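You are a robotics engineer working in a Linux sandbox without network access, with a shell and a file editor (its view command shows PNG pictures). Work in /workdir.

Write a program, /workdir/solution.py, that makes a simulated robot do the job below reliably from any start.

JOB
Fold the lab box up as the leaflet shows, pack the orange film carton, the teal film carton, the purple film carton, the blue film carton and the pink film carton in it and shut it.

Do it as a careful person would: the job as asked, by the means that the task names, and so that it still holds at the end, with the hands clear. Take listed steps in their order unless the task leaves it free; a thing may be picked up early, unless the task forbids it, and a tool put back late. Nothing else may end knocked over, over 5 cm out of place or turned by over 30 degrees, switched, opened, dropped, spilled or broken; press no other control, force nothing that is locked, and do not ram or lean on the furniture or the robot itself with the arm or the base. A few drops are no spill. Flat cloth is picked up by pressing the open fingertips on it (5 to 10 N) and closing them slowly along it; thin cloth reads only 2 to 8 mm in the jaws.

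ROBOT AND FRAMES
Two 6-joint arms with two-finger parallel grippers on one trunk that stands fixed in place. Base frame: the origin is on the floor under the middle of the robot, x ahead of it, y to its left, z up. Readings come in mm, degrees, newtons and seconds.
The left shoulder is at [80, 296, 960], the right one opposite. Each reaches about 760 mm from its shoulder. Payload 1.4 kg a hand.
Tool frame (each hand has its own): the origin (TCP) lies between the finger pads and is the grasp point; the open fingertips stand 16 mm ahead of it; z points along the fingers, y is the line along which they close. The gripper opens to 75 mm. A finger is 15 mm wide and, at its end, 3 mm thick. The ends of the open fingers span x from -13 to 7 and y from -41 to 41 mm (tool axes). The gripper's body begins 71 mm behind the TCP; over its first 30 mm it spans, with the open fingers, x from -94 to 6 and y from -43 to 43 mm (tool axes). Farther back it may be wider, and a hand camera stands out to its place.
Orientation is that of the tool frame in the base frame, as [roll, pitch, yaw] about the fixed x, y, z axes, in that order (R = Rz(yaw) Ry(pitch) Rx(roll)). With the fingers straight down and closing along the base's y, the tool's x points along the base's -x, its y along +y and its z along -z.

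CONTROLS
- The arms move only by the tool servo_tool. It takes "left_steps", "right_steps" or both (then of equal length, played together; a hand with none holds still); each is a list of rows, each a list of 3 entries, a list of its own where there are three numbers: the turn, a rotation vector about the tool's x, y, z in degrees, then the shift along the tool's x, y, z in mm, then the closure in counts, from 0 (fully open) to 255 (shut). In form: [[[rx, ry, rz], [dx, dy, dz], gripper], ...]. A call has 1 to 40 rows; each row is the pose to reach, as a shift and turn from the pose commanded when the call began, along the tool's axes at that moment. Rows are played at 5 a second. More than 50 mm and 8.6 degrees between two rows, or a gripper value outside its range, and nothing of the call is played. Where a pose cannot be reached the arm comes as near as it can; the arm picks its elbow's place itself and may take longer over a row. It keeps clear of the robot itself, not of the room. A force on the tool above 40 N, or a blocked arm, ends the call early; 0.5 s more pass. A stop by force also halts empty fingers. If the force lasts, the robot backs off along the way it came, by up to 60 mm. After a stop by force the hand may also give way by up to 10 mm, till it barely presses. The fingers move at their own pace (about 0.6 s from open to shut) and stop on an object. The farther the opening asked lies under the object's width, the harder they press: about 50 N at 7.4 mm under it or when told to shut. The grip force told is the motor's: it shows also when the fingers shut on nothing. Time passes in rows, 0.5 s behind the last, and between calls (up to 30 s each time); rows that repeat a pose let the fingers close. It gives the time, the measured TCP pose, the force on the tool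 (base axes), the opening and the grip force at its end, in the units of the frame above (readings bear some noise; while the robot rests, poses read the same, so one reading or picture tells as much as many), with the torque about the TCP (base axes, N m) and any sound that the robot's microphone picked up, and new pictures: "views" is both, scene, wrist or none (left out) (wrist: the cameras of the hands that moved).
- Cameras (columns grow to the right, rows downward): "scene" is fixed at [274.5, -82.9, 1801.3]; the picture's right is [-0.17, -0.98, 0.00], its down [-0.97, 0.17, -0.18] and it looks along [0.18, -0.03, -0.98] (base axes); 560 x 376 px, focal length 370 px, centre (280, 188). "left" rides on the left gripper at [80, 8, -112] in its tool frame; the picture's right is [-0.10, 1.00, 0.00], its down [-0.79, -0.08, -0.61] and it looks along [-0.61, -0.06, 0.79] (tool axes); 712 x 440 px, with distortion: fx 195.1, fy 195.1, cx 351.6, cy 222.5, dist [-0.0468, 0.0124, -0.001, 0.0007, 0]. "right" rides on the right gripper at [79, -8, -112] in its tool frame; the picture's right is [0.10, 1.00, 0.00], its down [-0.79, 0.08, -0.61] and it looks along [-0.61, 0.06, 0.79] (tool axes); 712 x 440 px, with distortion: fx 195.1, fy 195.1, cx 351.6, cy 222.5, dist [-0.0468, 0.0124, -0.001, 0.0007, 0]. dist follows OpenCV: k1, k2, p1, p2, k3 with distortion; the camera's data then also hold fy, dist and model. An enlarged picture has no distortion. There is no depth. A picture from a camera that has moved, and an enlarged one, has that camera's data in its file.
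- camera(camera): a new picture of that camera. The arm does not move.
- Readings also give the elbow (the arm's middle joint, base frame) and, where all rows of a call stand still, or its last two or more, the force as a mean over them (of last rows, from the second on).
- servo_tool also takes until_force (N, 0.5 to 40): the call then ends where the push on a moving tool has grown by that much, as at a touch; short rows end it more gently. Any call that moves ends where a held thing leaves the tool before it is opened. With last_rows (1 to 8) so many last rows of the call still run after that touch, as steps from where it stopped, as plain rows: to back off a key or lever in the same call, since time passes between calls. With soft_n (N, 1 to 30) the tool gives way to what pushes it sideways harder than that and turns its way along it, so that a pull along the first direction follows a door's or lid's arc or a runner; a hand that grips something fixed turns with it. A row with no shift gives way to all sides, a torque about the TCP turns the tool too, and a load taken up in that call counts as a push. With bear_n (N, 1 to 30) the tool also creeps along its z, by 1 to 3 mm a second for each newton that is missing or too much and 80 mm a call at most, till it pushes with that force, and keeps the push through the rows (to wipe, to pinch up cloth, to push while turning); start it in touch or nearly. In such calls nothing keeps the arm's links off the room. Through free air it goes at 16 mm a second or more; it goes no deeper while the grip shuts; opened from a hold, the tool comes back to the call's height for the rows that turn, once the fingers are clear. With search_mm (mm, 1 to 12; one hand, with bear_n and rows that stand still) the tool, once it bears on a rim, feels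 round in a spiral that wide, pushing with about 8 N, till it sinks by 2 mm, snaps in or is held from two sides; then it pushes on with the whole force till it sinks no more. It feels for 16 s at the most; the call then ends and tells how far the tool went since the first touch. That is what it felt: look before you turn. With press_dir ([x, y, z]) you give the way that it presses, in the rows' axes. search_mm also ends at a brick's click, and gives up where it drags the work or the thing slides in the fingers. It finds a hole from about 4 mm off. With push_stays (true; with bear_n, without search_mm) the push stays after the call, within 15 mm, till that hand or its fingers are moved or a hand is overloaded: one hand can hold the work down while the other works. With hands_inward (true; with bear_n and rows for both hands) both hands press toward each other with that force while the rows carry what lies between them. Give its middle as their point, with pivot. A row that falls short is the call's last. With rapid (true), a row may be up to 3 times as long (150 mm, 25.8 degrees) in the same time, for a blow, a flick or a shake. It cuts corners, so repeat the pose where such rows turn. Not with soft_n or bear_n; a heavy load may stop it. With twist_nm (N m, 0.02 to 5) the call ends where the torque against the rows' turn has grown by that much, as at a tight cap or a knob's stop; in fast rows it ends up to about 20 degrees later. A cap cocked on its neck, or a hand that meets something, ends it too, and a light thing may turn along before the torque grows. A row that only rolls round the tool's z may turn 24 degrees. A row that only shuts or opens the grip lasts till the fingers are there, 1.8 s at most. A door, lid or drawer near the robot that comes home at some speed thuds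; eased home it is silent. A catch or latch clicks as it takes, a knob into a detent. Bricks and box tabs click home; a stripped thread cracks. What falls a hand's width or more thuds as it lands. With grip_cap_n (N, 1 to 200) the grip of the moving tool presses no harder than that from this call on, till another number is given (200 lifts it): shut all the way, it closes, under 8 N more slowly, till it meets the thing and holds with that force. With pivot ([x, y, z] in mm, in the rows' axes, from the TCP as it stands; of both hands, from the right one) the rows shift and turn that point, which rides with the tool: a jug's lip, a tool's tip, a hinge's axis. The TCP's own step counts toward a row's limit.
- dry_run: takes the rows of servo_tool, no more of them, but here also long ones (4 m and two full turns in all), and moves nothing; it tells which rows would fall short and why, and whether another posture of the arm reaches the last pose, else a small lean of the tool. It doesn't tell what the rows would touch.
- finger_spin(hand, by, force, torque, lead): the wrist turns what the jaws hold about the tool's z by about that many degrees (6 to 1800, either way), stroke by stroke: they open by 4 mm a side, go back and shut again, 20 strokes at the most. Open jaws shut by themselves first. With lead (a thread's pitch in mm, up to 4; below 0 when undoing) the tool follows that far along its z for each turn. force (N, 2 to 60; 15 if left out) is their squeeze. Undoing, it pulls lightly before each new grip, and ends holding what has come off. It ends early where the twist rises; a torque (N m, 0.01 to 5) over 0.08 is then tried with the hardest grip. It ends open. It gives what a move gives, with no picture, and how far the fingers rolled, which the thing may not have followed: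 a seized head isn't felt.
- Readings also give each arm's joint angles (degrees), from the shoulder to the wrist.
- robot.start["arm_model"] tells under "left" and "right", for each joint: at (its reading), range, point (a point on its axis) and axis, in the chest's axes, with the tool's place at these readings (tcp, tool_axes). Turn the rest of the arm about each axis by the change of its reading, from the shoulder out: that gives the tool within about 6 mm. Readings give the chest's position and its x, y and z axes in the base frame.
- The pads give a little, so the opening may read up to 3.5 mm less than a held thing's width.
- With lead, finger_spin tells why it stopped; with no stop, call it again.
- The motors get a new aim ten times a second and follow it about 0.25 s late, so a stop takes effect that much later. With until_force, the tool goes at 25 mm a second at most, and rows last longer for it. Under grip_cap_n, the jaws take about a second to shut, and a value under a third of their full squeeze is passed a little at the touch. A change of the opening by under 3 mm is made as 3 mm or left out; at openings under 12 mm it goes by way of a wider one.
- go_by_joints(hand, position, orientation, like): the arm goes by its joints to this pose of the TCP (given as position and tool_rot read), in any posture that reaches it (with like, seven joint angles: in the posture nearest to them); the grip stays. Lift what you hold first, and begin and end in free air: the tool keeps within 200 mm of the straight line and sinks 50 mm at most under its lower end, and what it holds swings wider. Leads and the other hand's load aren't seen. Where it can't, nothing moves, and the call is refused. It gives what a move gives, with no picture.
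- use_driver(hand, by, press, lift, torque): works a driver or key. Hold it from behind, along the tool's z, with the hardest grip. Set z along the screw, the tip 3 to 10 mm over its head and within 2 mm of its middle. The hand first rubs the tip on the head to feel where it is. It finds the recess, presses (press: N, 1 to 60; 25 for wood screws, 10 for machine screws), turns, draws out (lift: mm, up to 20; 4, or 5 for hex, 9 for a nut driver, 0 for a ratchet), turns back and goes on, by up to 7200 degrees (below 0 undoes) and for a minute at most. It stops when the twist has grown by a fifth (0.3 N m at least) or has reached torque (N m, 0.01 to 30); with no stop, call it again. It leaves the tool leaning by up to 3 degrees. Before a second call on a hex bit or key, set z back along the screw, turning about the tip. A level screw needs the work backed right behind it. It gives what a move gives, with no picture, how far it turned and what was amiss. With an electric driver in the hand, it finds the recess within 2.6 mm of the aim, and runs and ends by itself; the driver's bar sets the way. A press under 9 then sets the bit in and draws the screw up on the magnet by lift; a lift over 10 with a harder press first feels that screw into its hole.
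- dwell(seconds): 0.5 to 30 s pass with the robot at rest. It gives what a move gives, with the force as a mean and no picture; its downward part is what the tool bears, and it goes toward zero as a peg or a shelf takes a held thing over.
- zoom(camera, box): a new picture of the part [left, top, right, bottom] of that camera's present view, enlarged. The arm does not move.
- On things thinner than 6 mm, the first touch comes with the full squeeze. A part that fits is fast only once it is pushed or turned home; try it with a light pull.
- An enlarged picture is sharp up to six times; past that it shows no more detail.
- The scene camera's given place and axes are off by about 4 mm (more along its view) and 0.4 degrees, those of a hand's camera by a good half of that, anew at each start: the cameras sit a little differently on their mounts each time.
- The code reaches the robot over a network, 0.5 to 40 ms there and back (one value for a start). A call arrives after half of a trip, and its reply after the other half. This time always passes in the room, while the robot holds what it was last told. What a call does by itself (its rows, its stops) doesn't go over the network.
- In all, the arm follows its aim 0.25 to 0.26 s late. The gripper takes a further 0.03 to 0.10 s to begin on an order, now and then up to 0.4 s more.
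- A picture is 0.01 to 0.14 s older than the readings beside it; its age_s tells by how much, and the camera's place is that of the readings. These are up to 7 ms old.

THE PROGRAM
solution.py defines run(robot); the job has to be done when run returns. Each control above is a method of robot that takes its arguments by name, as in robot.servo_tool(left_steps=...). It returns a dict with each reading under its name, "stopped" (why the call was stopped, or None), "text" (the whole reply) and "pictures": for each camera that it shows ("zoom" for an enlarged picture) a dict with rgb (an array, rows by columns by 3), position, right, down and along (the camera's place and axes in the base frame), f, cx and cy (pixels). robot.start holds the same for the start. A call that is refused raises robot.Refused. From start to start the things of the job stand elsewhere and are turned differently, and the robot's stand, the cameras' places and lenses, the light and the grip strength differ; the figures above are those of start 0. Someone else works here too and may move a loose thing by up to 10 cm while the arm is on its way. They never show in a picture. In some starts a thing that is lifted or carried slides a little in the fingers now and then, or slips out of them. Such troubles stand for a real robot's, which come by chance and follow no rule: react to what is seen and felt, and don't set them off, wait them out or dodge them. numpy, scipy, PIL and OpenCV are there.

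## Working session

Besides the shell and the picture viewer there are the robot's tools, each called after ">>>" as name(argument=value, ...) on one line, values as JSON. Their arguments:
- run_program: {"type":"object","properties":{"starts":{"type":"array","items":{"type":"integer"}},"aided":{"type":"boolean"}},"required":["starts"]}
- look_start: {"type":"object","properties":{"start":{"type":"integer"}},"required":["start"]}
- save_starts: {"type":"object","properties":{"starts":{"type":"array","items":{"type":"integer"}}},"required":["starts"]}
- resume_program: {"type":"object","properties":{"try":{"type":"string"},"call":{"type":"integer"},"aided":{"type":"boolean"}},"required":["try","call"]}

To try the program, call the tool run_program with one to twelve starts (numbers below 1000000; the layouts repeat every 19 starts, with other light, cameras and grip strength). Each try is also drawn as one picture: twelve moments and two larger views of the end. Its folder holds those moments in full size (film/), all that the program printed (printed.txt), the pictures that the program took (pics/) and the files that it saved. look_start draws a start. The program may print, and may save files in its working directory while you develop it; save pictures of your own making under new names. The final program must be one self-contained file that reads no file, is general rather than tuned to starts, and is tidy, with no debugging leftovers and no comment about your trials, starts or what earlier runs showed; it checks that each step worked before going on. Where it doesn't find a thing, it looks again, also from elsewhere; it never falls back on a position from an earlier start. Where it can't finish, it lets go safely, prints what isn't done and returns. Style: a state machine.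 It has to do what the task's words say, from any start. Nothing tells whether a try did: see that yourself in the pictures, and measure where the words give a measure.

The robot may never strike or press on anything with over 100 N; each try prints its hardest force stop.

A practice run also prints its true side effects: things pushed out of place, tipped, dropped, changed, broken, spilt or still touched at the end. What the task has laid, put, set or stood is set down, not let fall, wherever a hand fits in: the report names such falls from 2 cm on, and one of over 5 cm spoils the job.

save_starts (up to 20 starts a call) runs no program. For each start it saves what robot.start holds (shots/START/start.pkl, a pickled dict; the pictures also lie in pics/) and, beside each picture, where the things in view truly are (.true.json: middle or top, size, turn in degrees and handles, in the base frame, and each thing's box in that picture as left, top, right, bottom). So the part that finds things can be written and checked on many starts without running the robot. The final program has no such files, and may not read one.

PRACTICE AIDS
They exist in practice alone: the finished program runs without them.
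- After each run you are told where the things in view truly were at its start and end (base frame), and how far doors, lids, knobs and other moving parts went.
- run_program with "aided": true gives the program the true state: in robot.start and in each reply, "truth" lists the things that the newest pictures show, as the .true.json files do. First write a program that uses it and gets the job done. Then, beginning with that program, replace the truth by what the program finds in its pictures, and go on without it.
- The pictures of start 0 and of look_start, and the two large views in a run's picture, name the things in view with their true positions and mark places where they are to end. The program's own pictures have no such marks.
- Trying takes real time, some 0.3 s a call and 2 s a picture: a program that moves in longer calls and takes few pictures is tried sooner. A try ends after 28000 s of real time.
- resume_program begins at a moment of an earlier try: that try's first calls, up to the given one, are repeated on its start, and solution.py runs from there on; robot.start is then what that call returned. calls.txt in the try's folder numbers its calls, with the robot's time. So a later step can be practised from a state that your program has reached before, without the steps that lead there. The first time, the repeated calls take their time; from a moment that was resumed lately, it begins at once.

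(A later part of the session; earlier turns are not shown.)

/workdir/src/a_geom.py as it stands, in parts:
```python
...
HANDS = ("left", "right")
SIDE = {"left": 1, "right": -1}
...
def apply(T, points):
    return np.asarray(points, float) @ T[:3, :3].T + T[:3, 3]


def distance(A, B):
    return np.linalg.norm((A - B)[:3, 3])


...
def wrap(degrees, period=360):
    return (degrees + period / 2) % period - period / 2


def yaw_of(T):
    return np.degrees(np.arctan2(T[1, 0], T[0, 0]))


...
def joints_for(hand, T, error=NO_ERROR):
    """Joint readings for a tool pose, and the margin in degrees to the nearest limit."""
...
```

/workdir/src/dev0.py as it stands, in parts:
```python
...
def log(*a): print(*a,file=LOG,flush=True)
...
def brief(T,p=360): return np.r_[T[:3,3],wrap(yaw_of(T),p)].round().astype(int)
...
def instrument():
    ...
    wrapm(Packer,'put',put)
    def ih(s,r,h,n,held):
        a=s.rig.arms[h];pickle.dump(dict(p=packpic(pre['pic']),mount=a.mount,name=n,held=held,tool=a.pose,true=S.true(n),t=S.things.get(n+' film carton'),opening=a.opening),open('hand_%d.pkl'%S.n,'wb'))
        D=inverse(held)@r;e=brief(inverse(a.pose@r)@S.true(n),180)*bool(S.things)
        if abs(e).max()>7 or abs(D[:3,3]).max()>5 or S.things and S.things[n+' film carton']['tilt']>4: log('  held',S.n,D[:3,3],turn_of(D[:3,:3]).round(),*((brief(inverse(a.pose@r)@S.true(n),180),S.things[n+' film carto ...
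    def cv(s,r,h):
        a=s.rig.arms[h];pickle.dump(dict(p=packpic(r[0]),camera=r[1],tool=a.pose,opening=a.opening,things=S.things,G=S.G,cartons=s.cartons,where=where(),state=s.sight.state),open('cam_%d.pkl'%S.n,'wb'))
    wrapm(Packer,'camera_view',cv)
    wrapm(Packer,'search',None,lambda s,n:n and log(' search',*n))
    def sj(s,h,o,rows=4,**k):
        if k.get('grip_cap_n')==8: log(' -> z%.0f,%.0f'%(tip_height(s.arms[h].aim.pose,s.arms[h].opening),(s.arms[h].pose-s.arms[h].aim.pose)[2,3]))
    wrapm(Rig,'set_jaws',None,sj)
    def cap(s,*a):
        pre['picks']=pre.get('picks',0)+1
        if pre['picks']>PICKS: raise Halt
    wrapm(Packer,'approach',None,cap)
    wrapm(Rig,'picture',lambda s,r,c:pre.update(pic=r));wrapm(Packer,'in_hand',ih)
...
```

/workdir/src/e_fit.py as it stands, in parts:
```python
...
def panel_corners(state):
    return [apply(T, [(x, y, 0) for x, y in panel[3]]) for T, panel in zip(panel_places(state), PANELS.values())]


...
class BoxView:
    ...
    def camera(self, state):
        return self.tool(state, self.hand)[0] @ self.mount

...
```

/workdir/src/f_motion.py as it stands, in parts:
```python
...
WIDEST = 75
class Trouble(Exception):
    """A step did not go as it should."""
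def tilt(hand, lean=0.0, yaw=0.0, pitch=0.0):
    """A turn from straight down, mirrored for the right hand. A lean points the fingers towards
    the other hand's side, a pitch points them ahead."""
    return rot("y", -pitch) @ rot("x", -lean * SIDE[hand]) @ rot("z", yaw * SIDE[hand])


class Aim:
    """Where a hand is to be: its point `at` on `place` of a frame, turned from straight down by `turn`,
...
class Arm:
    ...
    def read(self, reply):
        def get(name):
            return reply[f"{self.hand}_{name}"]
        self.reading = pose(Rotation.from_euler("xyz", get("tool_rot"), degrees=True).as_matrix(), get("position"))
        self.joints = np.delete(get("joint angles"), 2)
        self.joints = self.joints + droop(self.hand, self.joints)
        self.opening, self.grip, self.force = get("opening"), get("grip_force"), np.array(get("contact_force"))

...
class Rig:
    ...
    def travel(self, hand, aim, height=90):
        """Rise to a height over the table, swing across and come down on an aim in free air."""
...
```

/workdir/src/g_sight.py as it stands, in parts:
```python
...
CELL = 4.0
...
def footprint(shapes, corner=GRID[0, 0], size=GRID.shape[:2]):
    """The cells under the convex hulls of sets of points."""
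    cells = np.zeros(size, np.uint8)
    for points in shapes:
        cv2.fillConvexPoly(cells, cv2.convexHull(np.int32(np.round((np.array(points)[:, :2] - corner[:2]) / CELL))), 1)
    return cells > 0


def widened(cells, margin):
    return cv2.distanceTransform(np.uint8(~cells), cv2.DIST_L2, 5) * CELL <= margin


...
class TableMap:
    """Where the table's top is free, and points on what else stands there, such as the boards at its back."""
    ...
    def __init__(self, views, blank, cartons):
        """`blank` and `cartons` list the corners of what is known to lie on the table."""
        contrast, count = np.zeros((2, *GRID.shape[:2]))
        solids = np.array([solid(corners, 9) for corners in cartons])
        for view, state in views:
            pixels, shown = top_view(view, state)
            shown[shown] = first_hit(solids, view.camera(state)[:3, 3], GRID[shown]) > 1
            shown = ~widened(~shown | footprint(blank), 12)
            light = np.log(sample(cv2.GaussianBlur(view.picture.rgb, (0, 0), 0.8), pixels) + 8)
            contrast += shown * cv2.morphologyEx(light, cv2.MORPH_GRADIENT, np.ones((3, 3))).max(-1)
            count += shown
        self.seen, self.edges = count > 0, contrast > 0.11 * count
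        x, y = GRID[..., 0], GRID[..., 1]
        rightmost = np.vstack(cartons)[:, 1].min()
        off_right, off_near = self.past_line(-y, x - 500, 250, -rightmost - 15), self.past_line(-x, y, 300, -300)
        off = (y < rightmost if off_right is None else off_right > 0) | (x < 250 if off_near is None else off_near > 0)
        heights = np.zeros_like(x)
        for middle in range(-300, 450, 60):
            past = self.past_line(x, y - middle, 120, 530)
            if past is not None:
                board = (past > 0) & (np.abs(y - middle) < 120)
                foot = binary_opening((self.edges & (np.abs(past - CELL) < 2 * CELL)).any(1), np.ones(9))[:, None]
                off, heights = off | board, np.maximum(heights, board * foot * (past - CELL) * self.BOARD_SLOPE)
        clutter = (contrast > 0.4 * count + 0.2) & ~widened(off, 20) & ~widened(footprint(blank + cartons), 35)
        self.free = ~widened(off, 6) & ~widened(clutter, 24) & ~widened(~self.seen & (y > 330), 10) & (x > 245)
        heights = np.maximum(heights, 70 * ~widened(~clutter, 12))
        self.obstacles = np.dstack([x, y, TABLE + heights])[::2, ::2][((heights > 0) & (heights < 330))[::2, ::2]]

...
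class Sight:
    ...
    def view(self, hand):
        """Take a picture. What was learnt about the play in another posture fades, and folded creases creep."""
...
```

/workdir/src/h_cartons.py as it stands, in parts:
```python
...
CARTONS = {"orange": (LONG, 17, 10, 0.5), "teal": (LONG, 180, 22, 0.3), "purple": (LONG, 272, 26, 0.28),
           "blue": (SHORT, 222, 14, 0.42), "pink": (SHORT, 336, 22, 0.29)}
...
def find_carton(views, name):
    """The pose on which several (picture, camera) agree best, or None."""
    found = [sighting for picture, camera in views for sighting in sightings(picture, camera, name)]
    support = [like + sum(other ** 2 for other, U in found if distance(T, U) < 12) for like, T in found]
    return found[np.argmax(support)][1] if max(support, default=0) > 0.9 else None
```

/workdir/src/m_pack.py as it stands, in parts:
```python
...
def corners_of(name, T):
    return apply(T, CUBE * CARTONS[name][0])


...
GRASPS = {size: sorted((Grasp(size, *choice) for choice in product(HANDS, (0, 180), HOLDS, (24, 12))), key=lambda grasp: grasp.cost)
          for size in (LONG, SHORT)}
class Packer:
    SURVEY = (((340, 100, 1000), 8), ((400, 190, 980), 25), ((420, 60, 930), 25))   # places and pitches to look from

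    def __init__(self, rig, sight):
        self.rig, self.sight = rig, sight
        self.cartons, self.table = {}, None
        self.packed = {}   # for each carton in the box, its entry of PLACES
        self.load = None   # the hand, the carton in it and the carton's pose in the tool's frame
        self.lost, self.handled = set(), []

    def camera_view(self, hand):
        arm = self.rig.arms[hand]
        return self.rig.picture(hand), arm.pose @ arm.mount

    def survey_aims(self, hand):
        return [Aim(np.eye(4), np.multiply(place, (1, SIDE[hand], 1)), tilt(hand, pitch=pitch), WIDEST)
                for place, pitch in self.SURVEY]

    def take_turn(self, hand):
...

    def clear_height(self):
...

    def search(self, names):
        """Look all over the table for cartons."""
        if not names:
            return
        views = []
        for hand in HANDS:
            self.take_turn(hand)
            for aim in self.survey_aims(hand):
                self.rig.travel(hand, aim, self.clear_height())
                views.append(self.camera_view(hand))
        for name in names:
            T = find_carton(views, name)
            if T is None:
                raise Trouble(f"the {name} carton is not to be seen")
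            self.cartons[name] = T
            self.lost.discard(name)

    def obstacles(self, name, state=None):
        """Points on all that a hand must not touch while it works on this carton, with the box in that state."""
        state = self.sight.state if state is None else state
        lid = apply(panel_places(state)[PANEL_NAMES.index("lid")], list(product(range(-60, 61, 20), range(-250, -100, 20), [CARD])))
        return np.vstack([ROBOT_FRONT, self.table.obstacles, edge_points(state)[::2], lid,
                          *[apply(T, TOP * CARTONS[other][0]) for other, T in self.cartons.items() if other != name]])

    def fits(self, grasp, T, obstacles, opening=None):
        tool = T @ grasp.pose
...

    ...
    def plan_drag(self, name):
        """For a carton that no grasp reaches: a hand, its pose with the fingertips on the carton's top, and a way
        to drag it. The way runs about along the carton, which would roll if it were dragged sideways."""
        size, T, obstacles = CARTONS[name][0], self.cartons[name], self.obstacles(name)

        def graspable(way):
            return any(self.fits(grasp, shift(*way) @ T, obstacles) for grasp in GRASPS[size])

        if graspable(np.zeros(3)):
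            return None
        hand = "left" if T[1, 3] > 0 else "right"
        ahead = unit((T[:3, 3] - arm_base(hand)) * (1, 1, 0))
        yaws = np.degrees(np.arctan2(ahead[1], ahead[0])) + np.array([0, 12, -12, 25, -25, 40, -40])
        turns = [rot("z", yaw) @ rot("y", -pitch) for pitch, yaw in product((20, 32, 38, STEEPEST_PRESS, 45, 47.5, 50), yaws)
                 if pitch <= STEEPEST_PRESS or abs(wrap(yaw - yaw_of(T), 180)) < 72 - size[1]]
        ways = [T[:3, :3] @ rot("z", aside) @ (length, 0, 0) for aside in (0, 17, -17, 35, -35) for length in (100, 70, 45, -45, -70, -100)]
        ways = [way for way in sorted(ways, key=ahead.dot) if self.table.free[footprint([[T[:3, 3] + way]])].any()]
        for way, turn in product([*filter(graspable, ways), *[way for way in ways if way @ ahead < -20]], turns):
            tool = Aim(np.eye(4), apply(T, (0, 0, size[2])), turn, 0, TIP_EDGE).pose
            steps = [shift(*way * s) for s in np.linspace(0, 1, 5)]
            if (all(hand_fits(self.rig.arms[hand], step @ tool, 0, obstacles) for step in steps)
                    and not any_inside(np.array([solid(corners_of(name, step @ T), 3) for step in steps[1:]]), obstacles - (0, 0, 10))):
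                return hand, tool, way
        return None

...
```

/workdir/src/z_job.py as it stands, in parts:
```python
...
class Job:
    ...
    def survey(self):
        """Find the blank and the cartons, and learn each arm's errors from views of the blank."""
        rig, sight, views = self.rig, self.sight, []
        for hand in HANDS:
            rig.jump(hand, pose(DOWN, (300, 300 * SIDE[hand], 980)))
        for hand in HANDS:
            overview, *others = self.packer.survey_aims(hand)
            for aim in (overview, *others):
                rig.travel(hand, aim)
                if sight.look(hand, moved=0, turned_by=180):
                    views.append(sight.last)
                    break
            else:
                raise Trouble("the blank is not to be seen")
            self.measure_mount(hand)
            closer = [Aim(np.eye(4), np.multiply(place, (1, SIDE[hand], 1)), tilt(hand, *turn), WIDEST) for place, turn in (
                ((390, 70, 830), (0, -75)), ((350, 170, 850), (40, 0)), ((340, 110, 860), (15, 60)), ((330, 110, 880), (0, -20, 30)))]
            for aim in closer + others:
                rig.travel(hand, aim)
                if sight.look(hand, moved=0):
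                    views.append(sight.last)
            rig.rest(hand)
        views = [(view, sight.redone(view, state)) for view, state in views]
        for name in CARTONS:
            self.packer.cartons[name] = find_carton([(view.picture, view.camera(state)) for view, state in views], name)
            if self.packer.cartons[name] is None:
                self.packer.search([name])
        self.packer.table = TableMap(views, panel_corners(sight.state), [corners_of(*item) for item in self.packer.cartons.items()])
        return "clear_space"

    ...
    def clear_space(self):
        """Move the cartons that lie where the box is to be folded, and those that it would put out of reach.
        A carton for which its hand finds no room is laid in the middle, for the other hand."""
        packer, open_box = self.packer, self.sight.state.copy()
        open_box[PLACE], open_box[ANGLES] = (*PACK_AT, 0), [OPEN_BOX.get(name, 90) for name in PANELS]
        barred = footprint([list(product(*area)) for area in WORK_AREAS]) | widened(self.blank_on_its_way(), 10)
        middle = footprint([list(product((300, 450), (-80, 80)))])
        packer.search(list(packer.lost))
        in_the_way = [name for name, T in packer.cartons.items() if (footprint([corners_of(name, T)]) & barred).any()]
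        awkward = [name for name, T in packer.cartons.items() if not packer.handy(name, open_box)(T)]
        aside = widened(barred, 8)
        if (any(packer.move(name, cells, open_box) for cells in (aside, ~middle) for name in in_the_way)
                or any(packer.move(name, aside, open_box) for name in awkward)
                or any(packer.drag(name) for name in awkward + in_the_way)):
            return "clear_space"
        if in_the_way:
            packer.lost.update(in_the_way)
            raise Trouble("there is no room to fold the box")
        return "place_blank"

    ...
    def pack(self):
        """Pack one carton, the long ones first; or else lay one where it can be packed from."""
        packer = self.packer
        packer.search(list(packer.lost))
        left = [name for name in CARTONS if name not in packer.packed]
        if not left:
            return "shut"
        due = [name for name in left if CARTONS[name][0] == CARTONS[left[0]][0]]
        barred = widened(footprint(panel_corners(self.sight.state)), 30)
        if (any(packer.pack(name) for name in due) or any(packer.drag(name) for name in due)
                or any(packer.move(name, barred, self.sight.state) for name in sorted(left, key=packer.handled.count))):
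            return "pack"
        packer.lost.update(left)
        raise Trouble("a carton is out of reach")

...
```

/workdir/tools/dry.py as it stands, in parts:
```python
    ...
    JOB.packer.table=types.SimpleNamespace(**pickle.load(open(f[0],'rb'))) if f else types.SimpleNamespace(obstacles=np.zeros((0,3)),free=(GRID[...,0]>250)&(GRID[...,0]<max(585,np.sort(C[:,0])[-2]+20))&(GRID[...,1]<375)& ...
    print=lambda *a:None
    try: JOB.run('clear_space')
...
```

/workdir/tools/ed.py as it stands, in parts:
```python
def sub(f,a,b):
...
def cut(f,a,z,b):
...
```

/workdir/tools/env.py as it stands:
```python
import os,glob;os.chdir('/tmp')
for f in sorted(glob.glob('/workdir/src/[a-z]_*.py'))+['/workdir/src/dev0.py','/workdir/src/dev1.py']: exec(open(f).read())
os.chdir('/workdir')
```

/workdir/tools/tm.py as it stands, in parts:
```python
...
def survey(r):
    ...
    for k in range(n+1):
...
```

View /workdir/view/m.png

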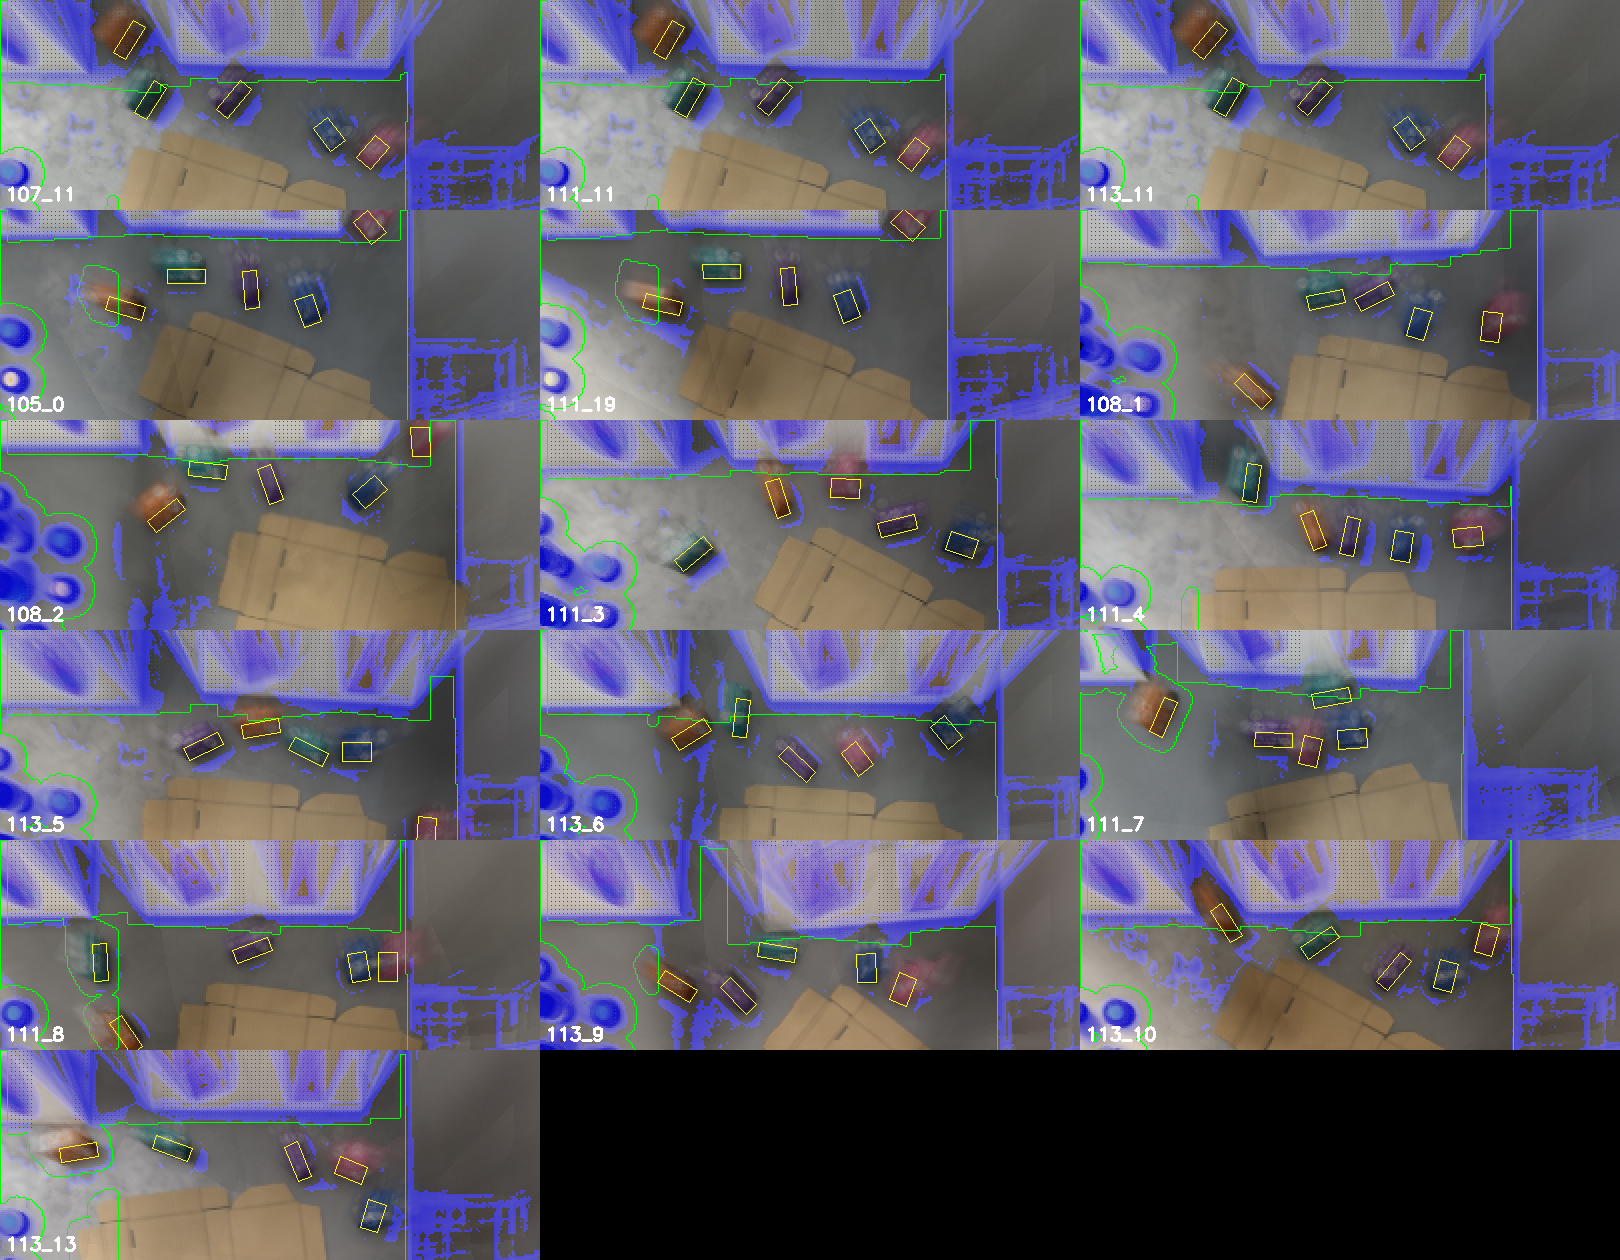

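```bash
cd /workdir && ./lg 111_start11 700 clear_space; python3 - <<'E'
exec(open('/workdir/tools/env.py').read())
for place,turn in (((490,200,941),(0,90,0)),((490,200,941),(0,-90,0)),((480,200,941),(0,70,0)),((480,200,941),(0,-70,0)),((480,60,941),(0,70,10)),((480,60,941),(0,-70,10)),((520,200,941),(0,70,10)),((520,200,941),(0,-70,10)),((300,330,941),(0,0,-20)),((300,150,941),(0,0,-20)),((380,360,941),(0,50,0)),((540,300,941),(0,0,20))):
    T=Aim(np.eye(4),place,tilt('left',*turn),75).pose
    print(place,turn,round(joints_for('left',T)[1]),apply(T,(80,8,-112)).round(),(T[:3,:3]@(-.61,-.06,.79)).round(2))
E
```

```text
== 111_start11
# clear_space 66 66 blue r c0 [488 -100 34]; -> z14,-6
held 80 [2.1 0. 0. ] [0. 0. 0.] [0 0 0 0] 5 86 pink r c0 [452 -187 -39]; -> z15,-4 105 teal l c15 [565 261 -31]; -> no 51.9 110 teal l c15 [553 252 -35]; -> z4,0 132 purple l c15 [566 90 -41]; -> z4,0
# place_blank 154
# fol …… E . . .
TEXT 388 row 14 (left): the arm was blocked (arm near the robot's body) fold_sides>lift>stroke>travel TROUBLE
TEXT 414 stopped (left): FORCE at 40 N  fold_sides>lift>stroke>wait . . . .
TEXT 462 row 14 (left): the arm was blocked (arm near the robot's body) fold_sides>lift>stroke>travel TROUBLE
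TROUBLE 468 None
END 475 t=944 FBE -13 FFE -13 FS 87 {MEET stroke x25, TIGHT body travel x11, TIGHT body stroke x14}
(490, 200, 941) (0, 90, 0) 5 [ 482.  120. 1069.] [ 0.1  0.6 -0.8]
(490, 200, 941) (0, -90, 0) 0 [ 498.  280. 1069.] [-0.1 -0.6 -0.8]
(480, 200, 941) (0, 70, 0) 4 [ 445.  128. 1069.] [ 0.3  0.6 -0.8]
(480, 200, 941) (0, -70, 0) -1 [ 460.  278. 1069.] [ 0.1 -0.6 -0.8]
(480, 60, 941) (0, 70, 10) 13 [ 423.  -12. 1061.] [ 0.4  0.6 -0.7]
(480, 60, 941) (0, -70, 10) -15 [ 438.  138. 1064.] [ 0.3 -0.6 -0.8]
(520, 200, 941) (0, 70, 10) 15 [ 463.  128. 1061.] [ 0.4  0.6 -0.7]
(520, 200, 941) (0, -70, 10) 10 [ 478.  278. 1064.] [ 0.3 -0.6 -0.8]
(300, 330, 941) (0, 0, -20) 0 [ 269.  338. 1089.] [ 0.3 -0.1 -0.9]
(300, 150, 941) (0, 0, -20) -1 [ 269.  158. 1089.] [ 0.3 -0.1 -0.9]
(380, 360, 941) (0, 50, 0) 14 [ 322.  304. 1069.] [ 0.4  0.4 -0.8]
(540, 300, 941) (0, 0, 20) 25 [ 421.  308. 1034.] [ 0.8 -0.1 -0.5]
```

```bash
cd /workdir && cat tools/ed.py && python3 - <<'E'
exec(open('/workdir/tools/ed.py').read())
sub('m_pack.py','''    SURVEY = (((340, 100, 1000), 8), ((400, 190, 980), 25), ((420, 60, 930), 25))   # places and pitches to look from
''','''    # The left hand's places, yaws and pitches for looking over the table, and for looking behind things.
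    SURVEY = (((340, 100, 1000), 0, 8), ((400, 190, 980), 0, 25), ((420, 60, 930), 0, 25))
    SIDEWAYS = (((300, 220, 935), 70, 0), ((480, 60, 935), 70, 12), ((520, 200, 935), 70, 12), ((520, 200, 935), -70, 12))
''')
sub('m_pack.py','''    def survey_aims(self, hand):
        return [Aim(np.eye(4), np.multiply(place, (1, SIDE[hand], 1)), tilt(hand, pitch=pitch), WIDEST)
                for place, pitch in self.SURVEY]
''','''    def survey_aims(self, hand, stations=SURVEY):
        return [Aim(np.eye(4), np.multiply(place, (1, SIDE[hand], 1)), tilt(hand, 0, *turn), WIDEST) for place, *turn in stations]
''')
cut('m_pack.py','''        """Look all over the table for cartons."""''','''    def obstacles(''','''        """Look all over the table for cartons; if one is still missing, from the sides as well."""
        views, missing = [], list(names)
        for stations in (self.SURVEY, self.SIDEWAYS):
            for hand in HANDS if missing else ():
                self.take_turn(hand)
                for aim in self.survey_aims(hand, stations):
                    self.rig.travel(hand, aim, self.clear_height())
                    views.append(self.camera_view(hand))
            found = {name: find_carton(views, name) for name in missing}
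            self.cartons.update({name: T for name, T in found.items() if T is not None})
            missing = [name for name, T in found.items() if T is None]
        self.lost = set(missing)
        if missing:
            raise Trouble(f"the {missing[0]} carton is not to be seen")

''')
sub('z_job.py','''        for name in CARTONS:
            self.packer.cartons[name] = find_carton([(view.picture, view.camera(state)) for view, state in views], name)
            if self.packer.cartons[name] is None:
                self.packer.search([name])
''','''        self.packer.search(CARTONS, [(view.picture, view.camera(state)) for view, state in views])
''')
cut('m_pack.py','''    def search(self, names):''','''    def obstacles(''','''    def search(self, views=()):
        """Find the lost cartons: in these views, else by looking over the table, else from the sides as well."""
        views = list(views)
        for stations in ((), self.SURVEY, self.SIDEWAYS):
            for hand in HANDS if self.lost and stations else ():
                self.take_turn(hand)
                for aim in self.survey_aims(hand, stations):
                    self.rig.travel(hand, aim, self.clear_height())
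                    views.append(self.camera_view(hand))
            for name in [name for name in CARTONS if name in self.lost]:
                T = find_carton(views, name)
                if T is not None:
                    self.cartons[name] = T
                    self.lost.remove(name)
        if self.lost:
            raise Trouble(f"the {min(self.lost)} carton is not to be seen")

''')
sub('z_job.py','self.packer.search(CARTONS, [','self.packer.search([')
sub('m_pack.py','self.lost, self.handled = set(), []','self.lost, self.handled = set(CARTONS), []')
s=open('/workdir/src/z_job.py').read().replace('packer.search(list(packer.lost))','packer.search()');open('/workdir/src/z_job.py','w').write(s)
sub('z_job.py','''        barred = widened(footprint(panel_corners(self.sight.state)), 30)
''','''        near = [name for name in left if any(distance(packer.cartons[name], packer.cartons[other]) < 130 for other in due)]
        barred = widened(footprint(panel_corners(self.sight.state)), 30)
''')
sub('z_job.py','sorted(left, key=packer.handled.count)','sorted(near, key=packer.handled.count)')
sub('z_job.py','or else lay one where it can be packed from.','or else lay it, or a neighbour, where it can be packed from.')
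sub('dev0.py',"lambda s,n:n and log(' search',*n)","lambda s,*n:s.lost and not n and log(' search',*s.lost)")
sub('g_sight.py','''        heights = np.zeros_like(x)
''','''        self.top, heights = ~off, np.zeros_like(x)
''')
sub('g_sight.py','''                foot = binary_opening((self.edges & (np.abs(past - CELL) < 2 * CELL)).any(1), np.ones(9))[:, None]
''','''                gap = widened(footprint(cartons) & (past > 5 * CELL), 20).any(1)
                foot = binary_opening((self.edges & (np.abs(past - CELL) < 2 * CELL)).any(1) & ~gap, np.ones(9))[:, None]
''')
sub('m_pack.py','if self.table.free[footprint([[T[:3, 3] + way]])].any()]','if self.table.top[footprint([[T[:3, 3] + way]])].any()]')
E
cat > /tmp/o.py <<'E'
__name__='x';exec(open('/workdir/tools/tm.py').read())
for r in sys.argv[1:]:
    V=survey(r);p=JOB.packer;p.table=TableMap(V,panel_corners(JOB.sight.state),[corners_of(*i) for i in p.cartons.items()]);allc=dict(p.cartons)
    o=[]
    for name,T in allc.items():
        if T[0,3]<590: continue
        p.cartons={name:T};ob=p.obstacles(name);d=p.plan_drag(name)
        o+=[name,brief(T)[[0,1,3]],[g.cost for g in GRASPS[CARTONS[name][0]] if p.fits(g,T,ob)][:3],d and (d[2][:2].round(),round(np.degrees(np.arccos(-d[1][2,2]))),round(wrap(yaw_of(d[1])-180)))]
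    print(r,*o)
E
python3 /tmp/o.py 107_11 111_11 113_11 105_0 111_19 108_19 107_19 108_2 107_2 105_2 111_3 111_4 111_7 113_10
```

```text
def sub(f,a,b):
    s=open('/workdir/src/'+f).read();assert a in s,(f,a);open('/workdir/src/'+f,'w').write(s.replace(a,b))
def cut(f,a,z,b):
    s=open('/workdir/src/'+f).read();i=s.index(a);j=s.index(z,i+1) if z else len(s);open('/workdir/src/'+f,'w').write(s[:i]+b+s[j:])
107_11 orange [680 301 -31] [] (array([-100.,   -6.]), 32, 0)
111_11 orange [680 302 -31] [] (array([-100.,   -6.]), 32, 0)
113_11 orange [679 301 -40] [] (array([-100.,    9.]), 38, 0)
105_0 teal [627 187  90] [42, 51, 51] None purple [600  59   5] [28, 38, 55] None pink [ 725 -179   40] [] (array([-100.,   -9.]), 48, 10)
111_19 teal [637 197 -89] [51, 51, 87] None purple [607  62   5] [28, 38, 55] None pink [ 729 -176   49] [] (array([-97., -25.]), 50, 22)
108_19 teal [637 195  91] [51, 51, 87] None purple [608  62   5] [28, 38, 55] None pink [ 729 -177   49] [] (array([-97., -25.]), 50, 22)
107_19 teal [627 187  90] [42, 51, 51] None purple [602  59   5] [28, 38, 55] None pink [ 723 -173   38] [] (array([-100.,   -5.]), 48, 11)
108_2 teal [659 144 -95] [] (array([-50.,  86.]), 38, -15) purple [631  19  19] [] (array([-96.,  27.]), 38, -26) blue [ 616 -180  -49] [15, 25, 38] None pink [ 716 -281    2] [] (array([-100.,   -4.]), 42, 2)
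107_2 teal [652 143  83] [] (array([-46.,  89.]), 32, -15) purple [629  16  12] [] (array([-92.,  40.]), 38, -26) blue [ 605 -169  -49] [15, 25, 28] None pink [ 711 -278    7] [38, 74] None
105_2 teal [650 143 -97] [] (array([-46.,  89.]), 32, -15) purple [628  20  12] [] (array([-92.,  39.]), 38, -26) blue [ 604 -169  -50] [15, 25, 27] None pink [ 711 -279    5] [38, 74] None
111_3 orange [604  83  18] [28, 38, 55] None pink [623 -51  88] [51, 52, 87] None
111_4 teal [634 216  -7] [38, 74] None
111_7 teal [624  57 -79] [] (array([-72.,  70.]), 32, -23)
113_10 orange [594 267  33] [42, 51, 55] None<string>:27: RuntimeWarning: overflow encountered in multiply
```

```bash
cd /workdir && sed -n 15,41p src/c_picture.py; ./mk 'FATAL=False' && python3 tools/dry.py part 0 11 12 2>&1 | tail -8; nproc
```

```text
        self.place = pose(Rotation.from_matrix(axes).as_matrix(), data["position"])

    def project(self, points):
        """Pixels of points given in the camera's frame."""
        depth = np.maximum(points[..., 2], 1.0)
        x, y = points[..., 0] / depth, points[..., 1] / depth
        k1, k2, p1, p2, k3 = self.lens
        r = np.minimum(x * x + y * y, 9)
        gain = 1 + r * (k1 + r * (k2 + r * k3))
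        bent = np.stack([x * gain + 2 * p1 * x * y + p2 * (r + 2 * x * x),
                         y * gain + p1 * (r + 2 * y * y) + 2 * p2 * x * y], -1)
        return np.clip(bent * self.focal + self.centre, -9999, 9999)

    def rays(self, pixels):
        matrix = np.array([[self.focal[0], 0, self.centre[0]], [0, self.focal[1], self.centre[1]], [0, 0, 1]])
        flat = cv2.undistortPoints(np.asarray(pixels, float).reshape(-1, 1, 2), matrix, self.lens)[:, 0]
        return unit(np.column_stack([flat, np.ones(len(flat))]))

    def holds(self, pixels, border=3):
        return ((pixels > border) & (pixels < np.array([self.width, self.height]) - 1 - border)).all(-1)


def sample(image, pixels):
    flat = np.asarray(pixels, np.float32).reshape(-1, 2)
    padded = np.resize(flat, (-(-len(flat) // 256), 256, 2))
    values = cv2.remap(image, padded, None, cv2.INTER_LINEAR, borderMode=cv2.BORDER_REPLICATE)
    return values.reshape(-1, *image.shape[2:])[:len(flat)].reshape(*np.shape(pixels)[:-1], *image.shape[2:])
    try: JOB.run('clear_space')
         ~~~~~~~^^^^^^^^^^^^^^^
  File "<string>", line 23, in run
  File "<string>", line 110, in clear_space
  File "<string>", line 110, in <genexpr>
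  File "<string>", line 315, in drag
  File "<string>", line 150, in plan_drag
AttributeError: 'types.SimpleNamespace' object has no attribute 'top'
2
```

```bash
cd /workdir && sed -i 's/^    print=lambda \*a:None/    JOB.packer.table.top=GRID[...,0]>250;print=lambda *a:None/' tools/dry.py && python3 tools/dry.py part 0 11 12 2>&1 | tail -8; python3 -W error::RuntimeWarning /tmp/o.py 107_11 111_11 113_11 105_0 111_19 108_19 107_19 108_2 107_2 105_2 111_3 111_4 111_7 113_10 2>&1 | tail -8 | cut -c1-200
```

```text
0 pu:l28 bl:r28 te:l51 DRAG pi[-99. -16.] | or:l0 te:l0 pu:l0 bl:r0 pi:r28 pi:r15 3s
11 pu:l15 bl:r0 pi:r0 pi:l0 te:l15 DRAG or[-99.  14.] or:l15 | or:l15 te:l0 pu:l0 bl:r0 pi:l0 3s
12 bl:l28 or:l28 te:r38 pi:r38 | or:l15 te:r15 pu:l0 bl:l0 pi:r0 2s
113_11 orange [679 301 -40] [] (array([-100.,    9.]), 38, 0)
Traceback (most recent call last):
  File "/tmp/o.py", line 3, in <module>
    V=survey(r);p=JOB.packer;p.table=TableMap(V,panel_corners(JOB.sight.state),[corners_of(*i) for i in p.cartons.items()]);allc=dict(p.cartons)
                                     ~~~~~~~~^^^^^^^^^^^^^^^^^^^^^^^^^^^^^^^^^^^^^^^^^^^^^^^^^^^^^^^^^^^^^^^^^^^^^^^^^^^^^^
  File "<string>", line 73, in __init__
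  File "<string>", line 27, in widened
RuntimeWarning: overflow encountered in multiply
```

```bash
cd /workdir && sed -i 's/cv2.DIST_L2, 5) \* CELL <= margin/cv2.DIST_L2, 5) <= margin \/ CELL/' src/g_sight.py && ./mk 'FATAL=False'
```

```text
(no output)
```

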